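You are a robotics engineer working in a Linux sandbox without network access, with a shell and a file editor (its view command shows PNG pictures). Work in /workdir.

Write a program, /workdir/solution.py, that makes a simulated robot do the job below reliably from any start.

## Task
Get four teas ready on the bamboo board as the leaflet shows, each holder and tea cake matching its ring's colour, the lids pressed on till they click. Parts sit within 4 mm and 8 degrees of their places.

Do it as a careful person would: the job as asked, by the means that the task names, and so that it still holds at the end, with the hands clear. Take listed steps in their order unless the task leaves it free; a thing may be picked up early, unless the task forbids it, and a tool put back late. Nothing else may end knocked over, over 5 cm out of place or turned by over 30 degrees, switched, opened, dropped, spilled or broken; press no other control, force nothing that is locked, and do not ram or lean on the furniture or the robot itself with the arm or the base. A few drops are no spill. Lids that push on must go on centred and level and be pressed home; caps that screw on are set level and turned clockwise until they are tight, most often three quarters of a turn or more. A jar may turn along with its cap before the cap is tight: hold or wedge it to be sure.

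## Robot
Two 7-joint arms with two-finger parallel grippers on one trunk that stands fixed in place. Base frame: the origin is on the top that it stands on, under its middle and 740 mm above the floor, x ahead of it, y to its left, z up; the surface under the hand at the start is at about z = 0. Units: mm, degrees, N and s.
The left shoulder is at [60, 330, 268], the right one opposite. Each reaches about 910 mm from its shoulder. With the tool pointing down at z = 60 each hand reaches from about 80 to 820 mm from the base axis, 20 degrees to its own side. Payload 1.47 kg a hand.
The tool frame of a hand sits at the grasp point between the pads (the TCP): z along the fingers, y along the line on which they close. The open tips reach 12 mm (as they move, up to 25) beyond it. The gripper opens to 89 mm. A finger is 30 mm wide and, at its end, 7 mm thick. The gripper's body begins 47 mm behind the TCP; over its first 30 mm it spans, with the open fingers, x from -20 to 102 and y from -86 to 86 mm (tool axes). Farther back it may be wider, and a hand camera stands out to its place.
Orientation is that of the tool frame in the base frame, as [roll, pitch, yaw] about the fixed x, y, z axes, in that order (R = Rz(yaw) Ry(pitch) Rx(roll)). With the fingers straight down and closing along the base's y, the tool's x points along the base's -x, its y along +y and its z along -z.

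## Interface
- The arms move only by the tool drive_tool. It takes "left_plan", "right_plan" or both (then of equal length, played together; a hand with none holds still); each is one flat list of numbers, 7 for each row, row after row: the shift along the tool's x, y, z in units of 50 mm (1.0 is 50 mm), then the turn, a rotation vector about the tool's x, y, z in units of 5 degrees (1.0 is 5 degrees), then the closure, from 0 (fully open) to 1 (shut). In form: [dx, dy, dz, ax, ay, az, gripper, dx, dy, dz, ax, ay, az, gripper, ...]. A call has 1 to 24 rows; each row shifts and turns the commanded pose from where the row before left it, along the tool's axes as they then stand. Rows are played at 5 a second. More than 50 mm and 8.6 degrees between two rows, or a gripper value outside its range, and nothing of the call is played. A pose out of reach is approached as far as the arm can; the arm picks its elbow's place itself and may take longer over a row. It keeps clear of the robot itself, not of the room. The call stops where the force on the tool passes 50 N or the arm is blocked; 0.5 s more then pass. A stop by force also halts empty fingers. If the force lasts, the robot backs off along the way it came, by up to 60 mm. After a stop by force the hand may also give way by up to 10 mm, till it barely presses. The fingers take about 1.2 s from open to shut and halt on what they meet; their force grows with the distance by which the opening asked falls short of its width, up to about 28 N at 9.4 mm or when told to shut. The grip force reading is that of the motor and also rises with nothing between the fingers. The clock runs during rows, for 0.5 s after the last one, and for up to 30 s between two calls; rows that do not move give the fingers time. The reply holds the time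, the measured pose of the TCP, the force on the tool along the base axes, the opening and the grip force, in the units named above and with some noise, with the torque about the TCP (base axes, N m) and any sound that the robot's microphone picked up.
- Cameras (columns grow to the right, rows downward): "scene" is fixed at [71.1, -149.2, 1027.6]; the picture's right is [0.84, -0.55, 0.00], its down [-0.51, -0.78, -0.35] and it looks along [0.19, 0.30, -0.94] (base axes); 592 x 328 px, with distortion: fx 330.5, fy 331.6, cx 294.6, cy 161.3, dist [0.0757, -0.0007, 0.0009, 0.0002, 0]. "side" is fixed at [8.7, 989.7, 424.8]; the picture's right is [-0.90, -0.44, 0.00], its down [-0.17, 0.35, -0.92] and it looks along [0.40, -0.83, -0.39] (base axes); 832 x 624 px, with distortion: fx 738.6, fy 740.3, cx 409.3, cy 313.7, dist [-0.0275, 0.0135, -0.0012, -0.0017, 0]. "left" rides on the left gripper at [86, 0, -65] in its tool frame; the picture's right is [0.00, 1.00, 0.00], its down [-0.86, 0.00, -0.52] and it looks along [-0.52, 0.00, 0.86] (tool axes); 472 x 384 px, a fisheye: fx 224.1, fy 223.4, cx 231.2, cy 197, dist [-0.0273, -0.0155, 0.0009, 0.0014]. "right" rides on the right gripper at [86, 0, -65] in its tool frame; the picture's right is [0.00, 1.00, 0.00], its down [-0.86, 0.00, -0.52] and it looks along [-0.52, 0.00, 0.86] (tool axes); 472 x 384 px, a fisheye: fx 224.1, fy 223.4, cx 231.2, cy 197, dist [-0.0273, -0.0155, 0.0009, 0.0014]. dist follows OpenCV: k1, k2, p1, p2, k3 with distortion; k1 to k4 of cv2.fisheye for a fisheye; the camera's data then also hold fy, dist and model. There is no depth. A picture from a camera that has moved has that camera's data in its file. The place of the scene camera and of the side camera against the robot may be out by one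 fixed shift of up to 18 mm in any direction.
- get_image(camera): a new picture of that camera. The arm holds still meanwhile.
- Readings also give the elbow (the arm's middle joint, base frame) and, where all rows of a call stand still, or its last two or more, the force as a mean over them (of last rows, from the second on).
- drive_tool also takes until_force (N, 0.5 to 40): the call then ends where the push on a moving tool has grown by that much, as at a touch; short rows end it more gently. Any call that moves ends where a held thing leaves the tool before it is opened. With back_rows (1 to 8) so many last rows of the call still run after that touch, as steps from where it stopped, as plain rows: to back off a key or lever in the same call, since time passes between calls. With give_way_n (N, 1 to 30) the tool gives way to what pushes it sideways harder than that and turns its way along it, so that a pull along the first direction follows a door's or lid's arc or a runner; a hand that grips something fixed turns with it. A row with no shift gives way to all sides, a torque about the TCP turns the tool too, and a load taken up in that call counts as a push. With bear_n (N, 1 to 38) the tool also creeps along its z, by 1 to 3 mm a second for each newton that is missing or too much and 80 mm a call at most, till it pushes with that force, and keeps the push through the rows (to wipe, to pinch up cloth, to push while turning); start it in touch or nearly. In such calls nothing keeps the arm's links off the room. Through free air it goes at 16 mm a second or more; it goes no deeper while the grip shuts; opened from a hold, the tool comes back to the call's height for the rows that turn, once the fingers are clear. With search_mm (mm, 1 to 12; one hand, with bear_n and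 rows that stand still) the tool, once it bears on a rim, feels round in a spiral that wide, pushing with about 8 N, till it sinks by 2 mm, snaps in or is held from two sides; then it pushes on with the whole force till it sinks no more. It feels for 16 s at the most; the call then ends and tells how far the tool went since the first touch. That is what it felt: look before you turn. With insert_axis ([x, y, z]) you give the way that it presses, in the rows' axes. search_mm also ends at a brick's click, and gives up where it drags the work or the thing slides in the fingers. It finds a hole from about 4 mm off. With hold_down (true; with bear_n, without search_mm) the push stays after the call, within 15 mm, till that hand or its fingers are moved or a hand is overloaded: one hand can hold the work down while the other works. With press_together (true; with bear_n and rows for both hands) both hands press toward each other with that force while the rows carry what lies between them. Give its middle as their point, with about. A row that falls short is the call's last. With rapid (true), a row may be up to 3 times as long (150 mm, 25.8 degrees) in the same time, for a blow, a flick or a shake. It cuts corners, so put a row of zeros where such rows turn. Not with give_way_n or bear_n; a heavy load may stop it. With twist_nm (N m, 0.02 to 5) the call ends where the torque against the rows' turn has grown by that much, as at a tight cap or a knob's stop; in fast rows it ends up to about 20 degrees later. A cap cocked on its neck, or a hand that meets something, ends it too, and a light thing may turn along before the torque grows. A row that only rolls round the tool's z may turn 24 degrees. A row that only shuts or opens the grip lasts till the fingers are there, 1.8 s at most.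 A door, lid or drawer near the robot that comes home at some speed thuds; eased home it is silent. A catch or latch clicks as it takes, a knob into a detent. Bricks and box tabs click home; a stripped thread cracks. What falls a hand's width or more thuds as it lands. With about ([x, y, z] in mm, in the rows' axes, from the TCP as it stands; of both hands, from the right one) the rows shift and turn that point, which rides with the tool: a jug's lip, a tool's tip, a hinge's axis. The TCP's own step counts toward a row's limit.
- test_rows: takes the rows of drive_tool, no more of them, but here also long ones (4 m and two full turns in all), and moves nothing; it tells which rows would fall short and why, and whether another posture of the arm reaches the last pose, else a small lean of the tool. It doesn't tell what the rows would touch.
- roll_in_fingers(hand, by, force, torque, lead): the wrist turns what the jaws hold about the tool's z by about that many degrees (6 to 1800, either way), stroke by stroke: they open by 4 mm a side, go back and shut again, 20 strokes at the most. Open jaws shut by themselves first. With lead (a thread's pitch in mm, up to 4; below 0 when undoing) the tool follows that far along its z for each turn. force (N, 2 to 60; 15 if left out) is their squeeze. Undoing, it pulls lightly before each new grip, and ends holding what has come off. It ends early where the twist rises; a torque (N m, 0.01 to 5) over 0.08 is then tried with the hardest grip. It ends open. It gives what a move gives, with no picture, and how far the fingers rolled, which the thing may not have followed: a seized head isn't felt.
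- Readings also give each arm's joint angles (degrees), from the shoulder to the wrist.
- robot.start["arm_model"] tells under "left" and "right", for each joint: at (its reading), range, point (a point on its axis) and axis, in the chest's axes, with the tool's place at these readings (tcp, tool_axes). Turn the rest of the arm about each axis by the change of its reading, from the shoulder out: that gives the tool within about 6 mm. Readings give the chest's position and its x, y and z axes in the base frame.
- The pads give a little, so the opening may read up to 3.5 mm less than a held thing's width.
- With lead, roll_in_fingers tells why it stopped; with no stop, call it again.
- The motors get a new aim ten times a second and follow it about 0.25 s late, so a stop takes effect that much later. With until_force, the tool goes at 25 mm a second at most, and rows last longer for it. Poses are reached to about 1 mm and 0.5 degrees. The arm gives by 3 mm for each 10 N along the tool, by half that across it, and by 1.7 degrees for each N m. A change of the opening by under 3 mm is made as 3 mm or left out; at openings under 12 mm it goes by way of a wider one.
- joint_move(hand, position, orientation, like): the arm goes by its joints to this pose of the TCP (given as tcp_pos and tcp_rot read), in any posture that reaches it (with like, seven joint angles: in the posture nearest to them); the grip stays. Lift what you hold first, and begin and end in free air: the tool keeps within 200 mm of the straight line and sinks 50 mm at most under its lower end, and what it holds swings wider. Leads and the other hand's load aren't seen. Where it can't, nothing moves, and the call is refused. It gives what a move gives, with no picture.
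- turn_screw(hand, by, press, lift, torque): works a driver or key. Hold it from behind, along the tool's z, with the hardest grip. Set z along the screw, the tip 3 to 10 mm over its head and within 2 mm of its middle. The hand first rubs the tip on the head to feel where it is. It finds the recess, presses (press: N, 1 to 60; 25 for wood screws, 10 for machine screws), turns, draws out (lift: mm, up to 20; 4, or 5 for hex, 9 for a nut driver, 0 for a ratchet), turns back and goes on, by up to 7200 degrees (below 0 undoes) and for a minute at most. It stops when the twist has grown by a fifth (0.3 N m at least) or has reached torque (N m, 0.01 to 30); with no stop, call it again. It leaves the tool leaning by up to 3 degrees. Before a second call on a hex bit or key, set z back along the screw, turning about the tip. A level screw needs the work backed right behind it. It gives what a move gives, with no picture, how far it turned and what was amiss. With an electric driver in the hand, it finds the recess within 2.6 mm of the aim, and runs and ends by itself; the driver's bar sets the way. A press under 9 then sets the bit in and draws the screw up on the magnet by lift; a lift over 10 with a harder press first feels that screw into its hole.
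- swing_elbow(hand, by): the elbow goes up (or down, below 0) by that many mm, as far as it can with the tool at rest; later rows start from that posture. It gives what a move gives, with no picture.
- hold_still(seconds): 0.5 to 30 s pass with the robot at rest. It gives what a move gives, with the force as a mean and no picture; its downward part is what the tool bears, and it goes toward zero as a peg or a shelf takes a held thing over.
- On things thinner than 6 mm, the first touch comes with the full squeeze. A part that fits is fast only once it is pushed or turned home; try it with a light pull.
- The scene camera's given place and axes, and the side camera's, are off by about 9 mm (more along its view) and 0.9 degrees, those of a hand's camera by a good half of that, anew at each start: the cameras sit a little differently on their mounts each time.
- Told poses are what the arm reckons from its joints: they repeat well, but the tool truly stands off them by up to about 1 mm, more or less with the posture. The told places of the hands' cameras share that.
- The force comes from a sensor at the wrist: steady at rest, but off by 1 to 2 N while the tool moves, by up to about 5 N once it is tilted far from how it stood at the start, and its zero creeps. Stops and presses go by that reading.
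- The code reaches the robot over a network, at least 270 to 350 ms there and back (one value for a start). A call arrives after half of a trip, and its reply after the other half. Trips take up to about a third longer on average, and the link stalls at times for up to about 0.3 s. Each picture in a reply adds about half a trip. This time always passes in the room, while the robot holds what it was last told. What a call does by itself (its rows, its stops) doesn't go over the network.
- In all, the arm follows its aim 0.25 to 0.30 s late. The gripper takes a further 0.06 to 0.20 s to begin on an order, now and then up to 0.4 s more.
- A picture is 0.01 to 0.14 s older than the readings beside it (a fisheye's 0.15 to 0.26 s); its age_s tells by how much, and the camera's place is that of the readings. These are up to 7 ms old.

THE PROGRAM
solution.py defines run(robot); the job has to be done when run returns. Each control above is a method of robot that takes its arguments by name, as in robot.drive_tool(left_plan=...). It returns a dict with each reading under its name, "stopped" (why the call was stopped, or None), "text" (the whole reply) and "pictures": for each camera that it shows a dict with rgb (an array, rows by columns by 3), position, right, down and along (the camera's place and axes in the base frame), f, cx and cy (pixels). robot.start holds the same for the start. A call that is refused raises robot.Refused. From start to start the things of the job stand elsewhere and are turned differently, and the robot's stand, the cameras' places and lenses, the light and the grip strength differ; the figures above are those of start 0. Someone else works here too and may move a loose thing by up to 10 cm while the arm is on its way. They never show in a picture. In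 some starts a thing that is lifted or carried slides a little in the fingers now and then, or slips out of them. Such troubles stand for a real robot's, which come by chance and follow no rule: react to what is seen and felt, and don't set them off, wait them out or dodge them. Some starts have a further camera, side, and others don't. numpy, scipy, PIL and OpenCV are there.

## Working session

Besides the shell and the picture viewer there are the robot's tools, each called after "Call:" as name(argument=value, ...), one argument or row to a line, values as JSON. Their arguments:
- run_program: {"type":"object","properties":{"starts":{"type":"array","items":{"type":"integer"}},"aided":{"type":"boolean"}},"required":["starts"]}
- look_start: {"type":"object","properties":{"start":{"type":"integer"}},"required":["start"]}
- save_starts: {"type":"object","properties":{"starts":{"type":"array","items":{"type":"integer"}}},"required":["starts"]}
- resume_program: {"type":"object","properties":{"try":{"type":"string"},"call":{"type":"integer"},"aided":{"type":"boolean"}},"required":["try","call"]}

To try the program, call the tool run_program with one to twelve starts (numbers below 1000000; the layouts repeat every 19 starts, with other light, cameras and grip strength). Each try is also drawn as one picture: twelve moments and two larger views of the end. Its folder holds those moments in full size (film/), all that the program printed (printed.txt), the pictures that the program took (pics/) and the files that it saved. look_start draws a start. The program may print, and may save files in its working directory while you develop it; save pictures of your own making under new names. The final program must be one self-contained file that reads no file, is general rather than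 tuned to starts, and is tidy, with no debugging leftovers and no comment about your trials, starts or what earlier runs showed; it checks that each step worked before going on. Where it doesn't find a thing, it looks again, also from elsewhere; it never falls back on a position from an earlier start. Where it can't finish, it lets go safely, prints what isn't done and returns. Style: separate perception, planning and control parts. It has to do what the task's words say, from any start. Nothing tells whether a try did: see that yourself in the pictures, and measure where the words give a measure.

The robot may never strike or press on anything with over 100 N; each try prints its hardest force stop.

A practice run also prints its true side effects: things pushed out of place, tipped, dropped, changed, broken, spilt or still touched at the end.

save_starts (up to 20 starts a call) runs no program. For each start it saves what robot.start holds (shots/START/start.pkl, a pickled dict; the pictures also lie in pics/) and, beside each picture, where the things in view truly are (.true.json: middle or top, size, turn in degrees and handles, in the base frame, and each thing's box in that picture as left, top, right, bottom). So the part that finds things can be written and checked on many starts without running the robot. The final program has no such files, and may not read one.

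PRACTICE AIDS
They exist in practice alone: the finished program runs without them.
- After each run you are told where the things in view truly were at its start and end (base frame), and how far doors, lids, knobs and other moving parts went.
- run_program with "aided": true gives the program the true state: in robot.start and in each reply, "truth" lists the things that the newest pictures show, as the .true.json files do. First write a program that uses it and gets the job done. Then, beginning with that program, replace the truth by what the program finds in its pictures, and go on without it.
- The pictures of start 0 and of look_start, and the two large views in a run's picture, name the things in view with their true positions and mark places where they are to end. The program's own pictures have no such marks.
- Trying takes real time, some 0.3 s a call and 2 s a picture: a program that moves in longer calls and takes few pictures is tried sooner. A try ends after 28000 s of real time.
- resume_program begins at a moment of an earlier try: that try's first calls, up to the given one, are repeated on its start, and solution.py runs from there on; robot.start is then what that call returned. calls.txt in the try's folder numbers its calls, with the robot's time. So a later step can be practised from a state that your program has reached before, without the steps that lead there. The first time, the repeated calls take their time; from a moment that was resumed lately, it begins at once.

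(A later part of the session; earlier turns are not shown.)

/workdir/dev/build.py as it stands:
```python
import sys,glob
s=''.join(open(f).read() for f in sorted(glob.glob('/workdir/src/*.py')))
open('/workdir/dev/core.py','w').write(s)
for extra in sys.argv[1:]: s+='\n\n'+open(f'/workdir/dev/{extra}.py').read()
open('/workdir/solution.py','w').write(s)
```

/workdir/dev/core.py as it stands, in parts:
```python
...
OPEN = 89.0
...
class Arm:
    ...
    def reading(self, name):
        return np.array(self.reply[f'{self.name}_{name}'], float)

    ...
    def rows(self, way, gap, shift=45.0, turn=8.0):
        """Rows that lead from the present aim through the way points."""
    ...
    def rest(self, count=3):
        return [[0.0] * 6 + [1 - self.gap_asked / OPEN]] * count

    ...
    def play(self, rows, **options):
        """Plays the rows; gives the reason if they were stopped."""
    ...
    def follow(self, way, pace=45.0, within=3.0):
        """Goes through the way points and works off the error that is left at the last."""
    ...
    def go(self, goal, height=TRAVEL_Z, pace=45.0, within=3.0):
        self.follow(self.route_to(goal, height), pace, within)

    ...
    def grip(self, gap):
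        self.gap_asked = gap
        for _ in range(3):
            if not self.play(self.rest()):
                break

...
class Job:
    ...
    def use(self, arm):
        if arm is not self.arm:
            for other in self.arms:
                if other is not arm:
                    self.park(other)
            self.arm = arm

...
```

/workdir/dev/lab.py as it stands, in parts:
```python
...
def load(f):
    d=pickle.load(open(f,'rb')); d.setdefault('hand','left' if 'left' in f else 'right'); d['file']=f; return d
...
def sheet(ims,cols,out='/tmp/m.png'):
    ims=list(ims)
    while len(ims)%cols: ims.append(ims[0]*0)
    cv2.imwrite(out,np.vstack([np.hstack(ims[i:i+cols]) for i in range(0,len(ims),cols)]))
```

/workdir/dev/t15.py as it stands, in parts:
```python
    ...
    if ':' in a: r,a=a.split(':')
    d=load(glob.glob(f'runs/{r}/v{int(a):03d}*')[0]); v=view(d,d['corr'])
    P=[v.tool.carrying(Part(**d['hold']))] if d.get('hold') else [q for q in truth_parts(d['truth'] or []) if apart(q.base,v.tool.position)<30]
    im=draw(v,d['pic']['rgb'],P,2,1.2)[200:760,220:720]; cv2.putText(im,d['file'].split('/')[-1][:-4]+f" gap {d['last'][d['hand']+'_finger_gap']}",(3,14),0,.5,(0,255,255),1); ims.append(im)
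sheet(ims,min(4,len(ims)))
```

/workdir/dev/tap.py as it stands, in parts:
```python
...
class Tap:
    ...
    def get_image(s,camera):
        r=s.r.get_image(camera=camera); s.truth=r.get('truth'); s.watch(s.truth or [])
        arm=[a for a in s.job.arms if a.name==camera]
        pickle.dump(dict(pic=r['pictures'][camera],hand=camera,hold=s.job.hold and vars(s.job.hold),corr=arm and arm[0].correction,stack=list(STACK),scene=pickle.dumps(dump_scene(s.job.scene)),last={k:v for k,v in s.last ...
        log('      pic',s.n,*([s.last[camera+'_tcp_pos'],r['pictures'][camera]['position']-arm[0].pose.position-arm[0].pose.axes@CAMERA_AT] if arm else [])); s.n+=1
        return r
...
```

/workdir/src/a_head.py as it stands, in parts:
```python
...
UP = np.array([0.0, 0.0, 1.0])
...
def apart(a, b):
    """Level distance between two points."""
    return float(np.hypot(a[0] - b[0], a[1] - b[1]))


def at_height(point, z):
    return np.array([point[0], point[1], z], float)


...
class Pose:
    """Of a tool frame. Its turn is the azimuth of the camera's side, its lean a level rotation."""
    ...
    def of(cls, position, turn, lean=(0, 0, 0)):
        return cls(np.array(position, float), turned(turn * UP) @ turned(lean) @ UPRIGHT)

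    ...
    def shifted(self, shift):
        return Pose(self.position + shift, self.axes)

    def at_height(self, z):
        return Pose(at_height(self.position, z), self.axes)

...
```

```bash
cd /workdir && grep -A3 "drop_cake t" runs/016_start{0,2,7,12,16,18}/log.txt | grep drive | awk '{match($0,/gap [0-9.]+ [0-9.]+/); printf "%s | ", substr($0,RSTART,RLENGTH)} NR%8==0{print ""}'; echo; awk '/approach cup/{c++} c==4' runs/016_start5/log.txt | sed -n '8,48p' | cut -c1-170; cat > dev/t20.py <<'EOF'
from lab import *
ims=[]
for a in sys.argv[1:]:
    if ':' in a: r,a=a.split(':')
    d=load(glob.glob(f'runs/{r}/v{int(a):03d}*')[0])
    im=np.ascontiguousarray(np.clip(d['pic']['rgb'][:,:,::-1]*1.3,0,255).astype(np.uint8)); cv2.putText(im,d['file'].split('/')[-1][:-4]+f" gap {d['last'][d['hand']+'_finger_gap']}",(3,14),0,.5,(0,255,255),1); ims.append(im)
sheet(ims,min(4,len(ims)))
EOF
python3 dev/t20.py 016_start5:76 77 78 83 84 85 86 87
```

```text
gap 29.9 0.2 | gap 29.7 0.1 | gap 26.4 17.4 | gap 31.9 0.0 | gap 29.9 0.1 | gap 22.0 0.1 | gap 29.9 0.0 | gap 21.6 0.1 | 
gap 29.6 0.1 | gap 21.7 0.1 | gap 29.6 0.0 | gap 22.0 0.0 | gap 30.0 0.2 | gap 26.8 19.6 | gap 32.5 0.0 | gap 30.0 0.1 | 
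gap 22.8 0.1 | gap 29.6 0.0 | gap 22.0 0.0 | gap 29.6 0.0 | gap 29.6 0.1 | gap 22.8 0.1 | gap 29.6 0.0 | gap 22.4 0.1 | 
gap 30.0 0.1 | gap 22.8 0.1 | gap 30.0 0.1 | gap 22.4 0.1 | gap 30.0 0.1 | gap 21.6 0.0 | gap 30.0 0.0 | gap 22.0 0.1 | 
gap 29.4 0.1 | gap 21.7 0.2 | gap 29.4 0.0 | gap 21.7 0.0 | gap 30.1 0.0 | gap 22.0 0.2 | gap 30.1 0.1 | gap 22.0 0.1 | 
gap 29.9 0.0 | gap 21.6 0.1 | gap 29.9 0.1 | gap 22.0 0.0 | gap 29.5 0.0 | gap 21.6 0.0 | gap 30.2 0.0 | gap 21.6 0.0 | 

      pic 66 [451.6, 264.5, 111.1] [-0.2  1.3 -0.2]
    close white cup [452.1 264.4   4. ] turn 0 tilt 0.0 match 0.88 err [ 0.1 -0.6 -0.1] tilt 0
      drive left 7 {'until_force': 4} [451.2, 264.6, 76.6] F [-0.4, -0.1, 0.0] gap 84.0 0.1 t 518.2  
      drive left 3  [451.3, 264.6, 76.7] F [-0.1, 0.1, 0.1] gap 84.0 0.1 t 519.6  
      pic 67 [451.3, 264.6, 76.7] [-0.3  1.2 -0.3]
    close white cup [451.7 264.3   4. ] turn 0 tilt 0.0 match 0.73 err [-0.3 -0.7 -0.1] tilt 0
      drive left 3  [451.1, 264.5, 77.3] F [0.0, -0.1, 0.4] gap 59.3 11.2 t 522.8 stopped in row 3 (left hand): the held thing left the tool; the commanded pose is now th
      drive left 3  [451.2, 264.5, 77.6] F [-0.3, 0.2, 0.8] gap 55.9 3.8 t 524.3  
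      drive left 5  [451.0, 264.6, 92.3] F [-0.3, 0.0, -0.2] gap 55.9 3.7 t 526.1  
      drive left 7  [451.0, 264.0, 172.8] F [-0.2, 0.0, -0.5] gap 55.9 3.7 t 528.4  
      pic 68 [451.0, 264.0, 172.8] [ 0.   1.  -0.4]
    hold [ 0.5  0.  72.7] white cup [451.5 263.8 100.1] turn -40 tilt 0.0 match 0.83 err [ 0.5 -0.2  1. ] tilt 0
carry t=528.4
      drive left 11  [310.2, 121.8, 172.4] F [0.2, -0.2, -0.2] gap 55.9 4.3 t 532.0  
      pic 69 [310.2, 121.8, 172.4] [ 0.   0.8 -0.5]
    hold [ 0.5 -0.  72.7] white cup [310.5 121.7  99.7] turn -40 tilt 0.2 match 0.66 err [ 0.6 -0.4  0.6] tilt 0
    board True [292.3  38.7  18. ] -86.9
    refit True green holder [341.8  95.9   8. ] turn -87 tilt 0.0 match 0.73 err [ 0.4 -0.   0. ] tilt 0 dturn -0.0
      drive left 5  [341.1, 97.0, 172.1] F [0.2, -0.1, -0.1] gap 55.9 3.8 t 535.1  
      drive left 9 {'until_force': 4} [341.1, 97.3, 130.1] F [-0.2, 0.1, -0.1] gap 55.9 3.9 t 537.8  
      drive left 3  [341.3, 97.3, 130.3] F [-0.2, 0.1, 0.0] gap 55.9 3.6 t 539.2  
      pic 70 [341.3, 97.3, 130.3] [-0.4  0.9 -0.4]
    hold [ 0.5 -0.  72.7] white cup [341.6  97.2  57.6] turn -40 tilt 0.2 match 0.86 err [0.7 0.1 0.5] tilt 0
set_down t=539.2
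      drive left 14 {'until_force': 4} [340.8, 97.0, 87.9] F [0.1, 0.0, -0.3] gap 55.9 3.5 t 543.5  
      drive left 7 {'until_force': 3} [341.3, 96.5, 86.0] F [0.1, -0.4, -0.3] gap 55.9 3.6 t 545.3 stopped in row 5 (left hand): the force on the tool changed by as much 
      drive left 3  [341.2, 96.6, 85.9] F [0.2, -0.3, -0.5] gap 84.0 0.0 t 547.3  
  seen_in_place cup green t=549.4
      pic 71 [310.1, 124.3, 149.3] [-0.2  1.2 -0.3]
    board True [292.5  38.5  18. ] -86.9
    refit True white cup [341.   96.4  12. ] turn -40 tilt 0.0 match 0.87 err [ 0.  -0.6 -0.1] tilt 0
    placed white cup [341.   96.4  12. ] turn -40 tilt 0.0 match 0.87 err [ 0.  -0.6 -0.1] tilt 0 off ring [-0.4 -0.8]
correct cup green t=551.6
```

View /tmp/m.png

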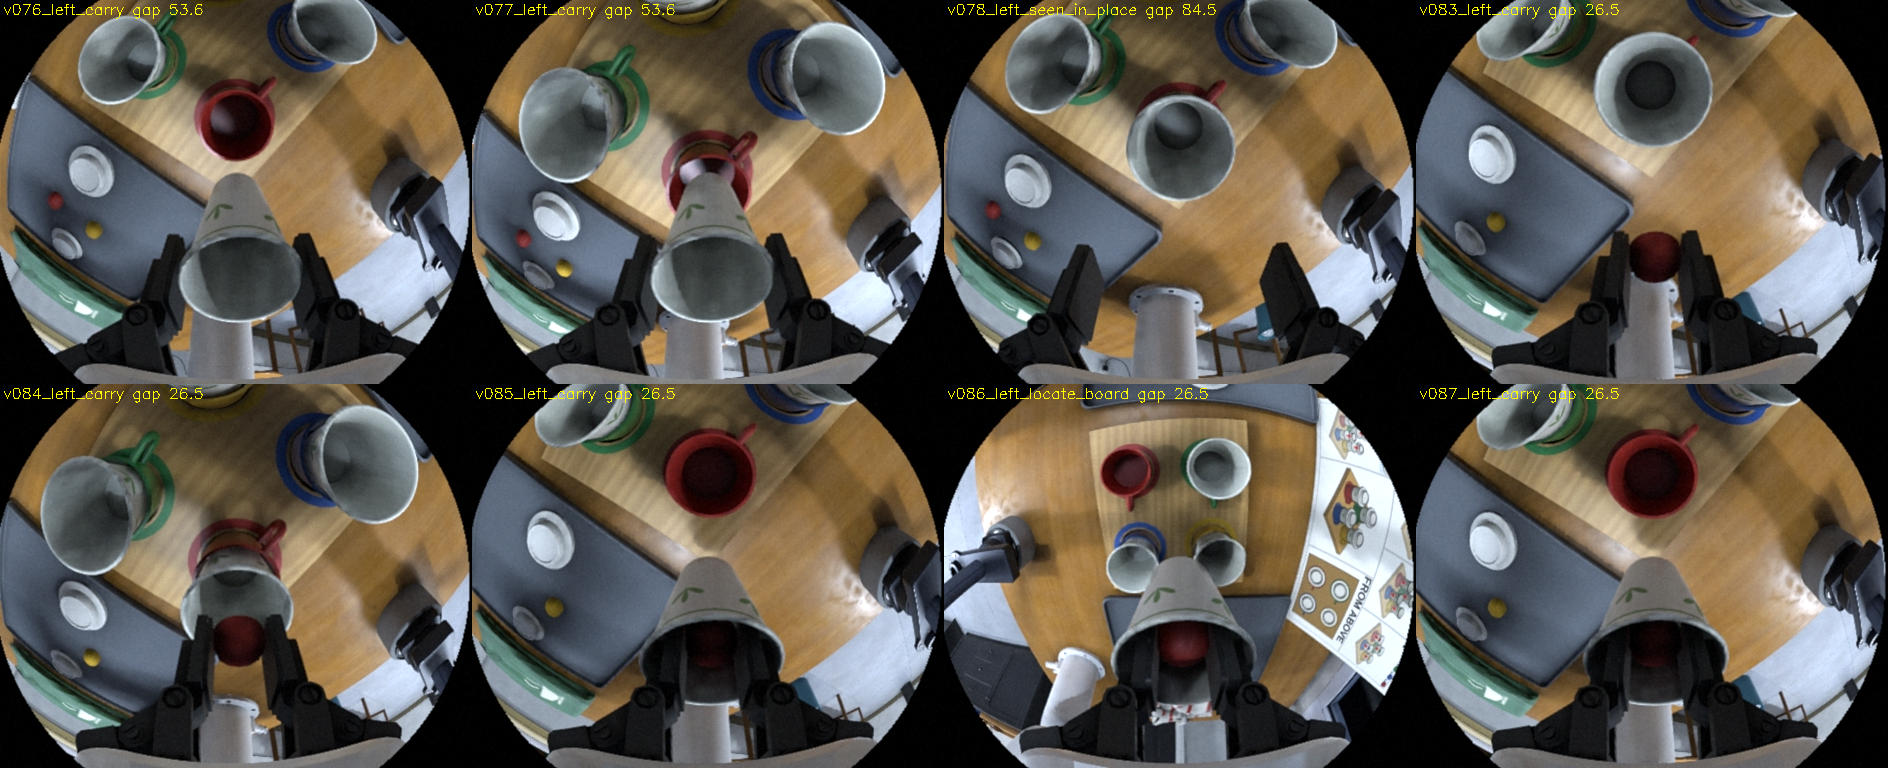

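```bash
cd /workdir && cat > dev/e3.py <<'EOF'
np.set_printoptions(precision=1,suppress=True,linewidth=200)
LOG=open('log.txt','w')
def log(*a): print(*a,file=LOG,flush=True)
def run(robot):
    job=Job(robot)
    def cup(tr,near): return min((t for t in tr if 'guest' in t['name']),key=lambda t:apart(t['centre'],near))
    cups=sorted((np.array(t['centre'],float) for t in robot.start['truth'] if 'guest' in t['name']),key=lambda c:c[1])
    for ci,c in enumerate(cups):
        arm=job.arms[0 if c[1]<80 else 1]; job.use(arm)
        def st():
            s=f"{arm.gap:.1f}/{arm.reading('finger_force'):.1f}"+('!' if arm.reply['stopped'] else '')+('CRACK' if 'crack' in str(arm.reply.get('heard')) else '')
            return s
        def setgap(g,n=1):
            arm.gap_asked=g; arm.play(arm.rest(n)); return st()
        arm.gap_asked=84; arm.go(Pose.of((c[0],c[1],150),0)); t=cup(robot.get_image(camera=arm.name)['truth'],c); c=np.array(t['centre'],float)
        arm.heard=''
        # free opening inside the cup
        if ci==0:
            out=[setgap(g,3) for g in (22,29,22,31,22,33,22,35,22)]; log('air',*out)
            for depth in (8,12,16,20,25):
                arm.follow([Pose.of((c[0],c[1],125),0),Pose.of((c[0],c[1],78+24.7-depth),0)],pace=10,within=.9)
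                out=[setgap(g,3) for g in (29,22,31,22,33,22)]; t=cup(arm.reply['truth'],c); log('inside',depth,*out,np.array(t['centre'])-c); c=np.array(t['centre'],float)
            arm.follow([Pose.of((c[0],c[1],150),0)]); arm.grip(84)
        for rep in range(3):
          for name,over,steps in (('steps55',21,(70,67,64,61,58,55)),('steps58',21,(70,67,64,61,58)),('ramp55',21,None),('steps55o12',12,(70,67,64,61,58,55)),('steps55o28',28,(70,67,64,61,58,55)))+((('fast55',21,(55,)),) if rep==2 else ()):
            if 'crack' in arm.heard or t['tilt']>10: break
            g=Pose.of((c[0],c[1],76+21.6-over),0)
            arm.follow([g.at_height(arm.aim.position[2]),g],pace=20,within=1.2)
            if steps: out=[setgap(x,2) for x in steps]
            else:
                arm.grip(72); arm.gap_asked=55; arm.play([[0.]*6+[1-x/OPEN] for x in np.linspace(71,55,17)]); out=[st()]
            out+=['|']+[setgap(arm.gap_asked) for _ in range(2)]+['|']
            for goal in (g.shifted(12*UP),g.shifted((-40,0,12)),g.shifted(12*UP),g.shifted(.5*UP)):
                for _ in range(3):
                    stop=arm.play(arm.rows([goal],arm.gap_asked,15)); out.append(st())
                    if not stop: arm.aim=goal; break
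                if goal.position[0]<c[0]-10: low=cup(arm.reply['truth'],c)['foot_top_z'][0]
            arm.grip(80); t=cup(arm.reply['truth'],c); log(ci,name,*out,'low',low,np.array(t['centre'])-c); c=np.array(t['centre'],float)
        if 'crack' not in arm.heard and t['tilt']<10 and ci in(1,3):
            # wall pinch
            arm.follow([arm.aim.at_height(130)]); arm.grip(24)
            g=Pose.of((c[0],c[1]+30.5,78+24.7-16),0,(-7.9,0,0) if ci==1 else (0,0,0))
            arm.follow([g.at_height(130),g],pace=10,within=1); out=[setgap(x,2) for x in (12,6,3,0)]
            arm.play(arm.rows([g.shifted(15*UP)],0,8)); arm.aim=g.shifted(15*UP); out.append(st()); t=cup(arm.reply['truth'],c); log(ci,'pinch',*out,np.array(t['centre'])-c,t['tilt'])
            arm.follow([g],pace=8); arm.grip(20)
        arm.follow([arm.aim.at_height(150)])
EOF
python3 dev/build.py e3
```

```text
(no output)
```

Call:
run_program(
  starts=[2,5,21,24],
  aided=true,
)

```text
start 2: the program ran to its end; ended at 1140 s after 721 calls; force stops 0; side effects: tea cup green broken; picture: runs/017_start2/film.png
truly, at the start (base frame, mm): bamboo cup board middle [295.0, 40.0, 9.0], turned -90.0 degrees; blue cup holder middle [107.0, 144.0, 21.0], turned 136.0 degrees; white guest cup middle [452.0, 415.0, 41.0], turned -130.0 degrees; blue tea cake middle [380.0, -260.0, 14.0], turned 0.0 degrees; green cup holder middle [224.0, 365.0, 25.0], turned 97.0 degrees; white guest cup middle [452.0, 265.0, 41.0], turned -50.0 degrees; green tea cake middle [300.0, -260.0, 14.0], turned 0.0 degrees; yellow cup holder middle [231.0, -180.0, 25.0], turned 75.0 degrees; white guest cup middle [452.0, -185.0, 41.0], turned -130.0 degrees; yellow tea cake middle [300.0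, 340.0, 14.0], turned 0.0 degrees; red cup holder middle [231.0, -340.0, 25.0], turned -75.0 degrees; white guest cup middle [452.0, -335.0, 41.0], turned -50.0 degrees; red tea cake middle [380.0, 340.0, 14.0], turned 0.0 degrees; white cup lid middle [340.0, 428.0, 13.0], turned 0.0 degrees; white cup lid middle [340.0, 252.0, 13.0], turned 0.0 degrees; white cup lid middle [340.0, -172.0, 13.0], turned 0.0 degrees
truly, at the end (base frame, mm): bamboo cup board middle [295.0, 40.0, 9.0], turned -90.0 degrees; blue cup holder middle [107.0, 144.0, 21.0], turned 136.0 degrees; white guest cup middle [455.0, 426.0, 41.0], turned -135.0 degrees; blue tea cake middle [380.0, -260.0, 14.0], turned 0.0 degrees; green cup holder middle [224.0, 365.0, 25.0], turned 97.0 degrees; white guest cup middle [452.0, 265.0, 41.0], turned -45.0 degrees; green tea cake middle [300.0, -260.0, 14.0], turned 0.0 degrees; yellow cup holder middle [231.0, -180.0, 25.0], turned 75.0 degrees; white guest cup middle [455.0, -176.0, 41.0], turned -134.0 degrees; yellow tea cake middle [300.0, 340.0, 14.0], turned 0.0 degrees; red cup holder middle [231.0, -340.0, 25.0], turned -75.0 degrees; white guest cup middle [453.0, -337.0, 41.0], turned -45.0 degrees; red tea cake middle [380.0, 340.0, 14.0], turned 0.0 degrees; white cup lid middle [340.0, 428.0, 13.0], turned 0.0 degrees; white cup lid middle [340.0, 252.0, 13.0], turned 0.0 degrees; white cup lid middle [340.0, -172.0, 13.0], turned 0.0 degrees

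start 5: the program ran to its end; ended at 977 s after 632 calls; force stops 0; side effects: tea cup blue broken; tea cup yellow broken; tea cup red broken; picture: runs/017_start5/film.png
truly, at the start (base frame, mm): bamboo cup board middle [292.0, 39.0, 9.0], turned -87.0 degrees; blue cup holder middle [231.0, 420.0, 25.0], turned 75.0 degrees; white guest cup middle [452.0, 415.0, 41.0], turned -130.0 degrees; blue tea cake middle [380.0, -260.0, 14.0], turned 0.0 degrees; green cup holder middle [36.0, 177.0, 21.0], turned -118.0 degrees; white guest cup middle [452.0, 265.0, 41.0], turned -50.0 degrees; green tea cake middle [300.0, -260.0, 14.0], turned 0.0 degrees; yellow cup holder middle [231.0, -180.0, 25.0], turned 75.0 degrees; white guest cup middle [452.0, -185.0, 41.0], turned -130.0 degrees; yellow tea cake middle [300.0, 340.0, 14.0], turned 0.0 degrees; red cup holder middle [231.0, -340.0, 25.0], turned -75.0 degrees; white guest cup middle [452.0, -335.0, 41.0], turned -50.0 degrees; red tea cake middle [380.0, 340.0, 14.0], turned 0.0 degrees; white cup lid middle [340.0, 428.0, 13.0], turned 0.0 degrees; white cup lid middle [340.0, 252.0, 13.0], turned 0.0 degrees; white cup lid middle [340.0, -172.0, 13.0], turned 0.0 degrees
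truly, at the end (base frame, mm): bamboo cup board middle [292.0, 39.0, 9.0], turned -87.0 degrees; blue cup holder middle [231.0, 420.0, 25.0], turned 75.0 degrees; white guest cup middle [453.0, 417.0, 41.0], turned -135.0 degrees; blue tea cake middle [380.0, -260.0, 14.0], turned 0.0 degrees; green cup holder middle [36.0, 177.0, 21.0], turned -118.0 degrees; white guest cup middle [453.0, 263.0, 41.0], turned -45.0 degrees; green tea cake middle [300.0, -260.0, 14.0], turned 0.0 degrees; yellow cup holder middle [231.0, -180.0, 25.0], turned 75.0 degrees; white guest cup middle [453.0, -184.0, 41.0], turned -135.0 degrees; yellow tea cake middle [300.0, 340.0, 14.0], turned 0.0 degrees; red cup holder middle [231.0, -340.0, 25.0], turned -75.0 degrees; white guest cup middle [457.0, -334.0, 41.0], turned -45.0 degrees; red tea cake middle [380.0, 340.0, 14.0], turned 0.0 degrees; white cup lid middle [340.0, 428.0, 13.0], turned 0.0 degrees; white cup lid middle [340.0, 252.0, 13.0], turned 0.0 degrees; white cup lid middle [340.0, -172.0, 13.0], turned 0.0 degrees

start 21: the program ran to its end; ended at 966 s after 604 calls; force stops 0; side effects: tea cup green broken; tea cup yellow broken; picture: runs/017_start21/film.png
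truly, at the start (base frame, mm): bamboo cup board middle [295.0, 40.0, 9.0], turned -90.0 degrees; blue cup holder middle [107.0, 144.0, 21.0], turned 136.0 degrees; white guest cup middle [452.0, 415.0, 41.0], turned -130.0 degrees; blue tea cake middle [380.0, -260.0, 14.0], turned 0.0 degrees; green cup holder middle [224.0, 365.0, 25.0], turned 97.0 degrees; white guest cup middle [452.0, 265.0, 41.0], turned -50.0 degrees; green tea cake middle [300.0, -260.0, 14.0], turned 0.0 degrees; yellow cup holder middle [231.0, -180.0, 25.0], turned 75.0 degrees; white guest cup middle [452.0, -185.0, 41.0], turned -130.0 degrees; yellow tea cake middle [300.0, 340.0, 14.0], turned 0.0 degrees; red cup holder middle [231.0, -340.0, 25.0], turned -75.0 degrees; white guest cup middle [452.0, -335.0, 41.0], turned -50.0 degrees; red tea cake middle [380.0, 340.0, 14.0], turned 0.0 degrees; white cup lid middle [340.0, 428.0, 13.0], turned 0.0 degrees; white cup lid middle [340.0, 252.0, 13.0], turned 0.0 degrees; white cup lid middle [340.0, -172.0, 13.0], turned 0.0 degrees
truly, at the end (base frame, mm): bamboo cup board middle [295.0, 40.0, 9.0], turned -90.0 degrees; blue cup holder middle [107.0, 144.0, 21.0], turned 136.0 degrees; white guest cup middle [442.0, 433.0, 41.0], turned -135.0 degrees; blue tea cake middle [380.0, -260.0, 14.0], turned 0.0 degrees; green cup holder middle [224.0, 365.0, 25.0], turned 97.0 degrees; white guest cup middle [435.0, 267.0, 41.0], turned -45.0 degrees; green tea cake middle [300.0, -260.0, 14.0], turned 0.0 degrees; yellow cup holder middle [231.0, -180.0, 25.0], turned 75.0 degrees; white guest cup middle [452.0, -185.0, 41.0], turned -135.0 degrees; yellow tea cake middle [300.0, 340.0, 14.0], turned 0.0 degrees; red cup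 holder middle [231.0, -340.0, 25.0], turned -75.0 degrees; white guest cup middle [460.0, -337.0, 41.0], turned -45.0 degrees; red tea cake middle [380.0, 340.0, 14.0], turned 0.0 degrees; white cup lid middle [340.0, 428.0, 13.0], turned 0.0 degrees; white cup lid middle [340.0, 252.0, 13.0], turned 0.0 degrees; white cup lid middle [340.0, -172.0, 13.0], turned 0.0 degrees

start 24: the program ran to its end; ended at 1419 s after 907 calls; force stops 0; side effects: none; picture: runs/017_start24/film.png
truly, at the start (base frame, mm): bamboo cup board middle [292.0, 39.0, 9.0], turned -87.0 degrees; blue cup holder middle [231.0, 420.0, 25.0], turned 75.0 degrees; white guest cup middle [452.0, 415.0, 41.0], turned -130.0 degrees; blue tea cake middle [380.0, -260.0, 14.0], turned 0.0 degrees; green cup holder middle [36.0, 177.0, 21.0], turned -118.0 degrees; white guest cup middle [452.0, 265.0, 41.0], turned -50.0 degrees; green tea cake middle [300.0, -260.0, 14.0], turned 0.0 degrees; yellow cup holder middle [231.0, -180.0, 25.0], turned 75.0 degrees; white guest cup middle [452.0, -185.0, 41.0], turned -130.0 degrees; yellow tea cake middle [300.0, 340.0, 14.0], turned 0.0 degrees; red cup holder middle [231.0, -340.0, 25.0], turned -75.0 degrees; white guest cup middle [452.0, -335.0, 41.0], turned -50.0 degrees; red tea cake middle [380.0, 340.0, 14.0], turned 0.0 degrees; white cup lid middle [340.0, 428.0, 13.0], turned 0.0 degrees; white cup lid middle [340.0, 252.0, 13.0], turned 0.0 degrees; white cup lid middle [340.0, -172.0, 13.0], turned 0.0 degrees
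truly, at the end (base frame, mm): bamboo cup board middle [292.0, 39.0, 9.0], turned -87.0 degrees; blue cup holder middle [231.0, 417.0, 25.0], turned 75.0 degrees; white guest cup middle [453.0, 429.0, 41.0], turned -135.0 degrees; blue tea cake middle [380.0, -260.0, 14.0], turned 0.0 degrees; green cup holder middle [36.0, 177.0, 21.0], turned -118.0 degrees; white guest cup middle [448.0, 262.0, 41.0], turned -45.0 degrees; green tea cake middle [300.0, -260.0, 14.0], turned 0.0 degrees; yellow cup holder middle [231.0, -180.0, 25.0], turned 75.0 degrees; white guest cup middle [453.0, -183.0, 41.0], turned -135.0 degrees; yellow tea cake middle [300.0, 337.0, 14.0], turned 0.0 degrees; red cup holder middle [231.0, -340.0, 25.0], turned -75.0 degrees; white guest cup middle [452.0, -334.0, 41.0], turned -45.0 degrees; red tea cake middle [380.0, 337.0, 14.0], turned 0.0 degrees; white cup lid middle [340.0, 425.0, 13.0], turned 0.0 degrees; white cup lid middle [339.0, 249.0, 13.0], turned 0.0 degrees; white cup lid middle [340.0, -172.0, 13.0], turned 0.0 degrees
```

```bash
cd /workdir; ls; wc -l src/*.py dev/*.py
```

```text
dev
pics
runs
shots
solution.py
src
start0
summ.py
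summ2.py
   214 src/a_head.py
   568 src/b_perception.py
   204 src/d_planning.py
   141 src/e_control.py
   399 src/f_job.py
    74 dev/base.py
     5 dev/build.py
    40 dev/cal0.py
    50 dev/cam.py
    49 dev/col.py
    29 dev/collect.py
  1526 dev/core.py
    16 dev/e1.py
    26 dev/e2.py
    46 dev/e3.py
    39 dev/lab.py
    17 dev/mont.py
    16 dev/t1.py
    26 dev/t10.py
     6 dev/t11.py
    23 dev/t12.py
    42 dev/t13.py
    21 dev/t14.py
     9 dev/t15.py
    15 dev/t16.py
    12 dev/t17.py
    16 dev/t18.py
    14 dev/t19.py
    35 dev/t2.py
     7 dev/t20.py
     4 dev/t3.py
    38 dev/t4.py
    19 dev/t5.py
     6 dev/t6.py
    15 dev/t7.py
    10 dev/t8.py
     8 dev/t9.py
   101 dev/tap.py
  3886 total
```

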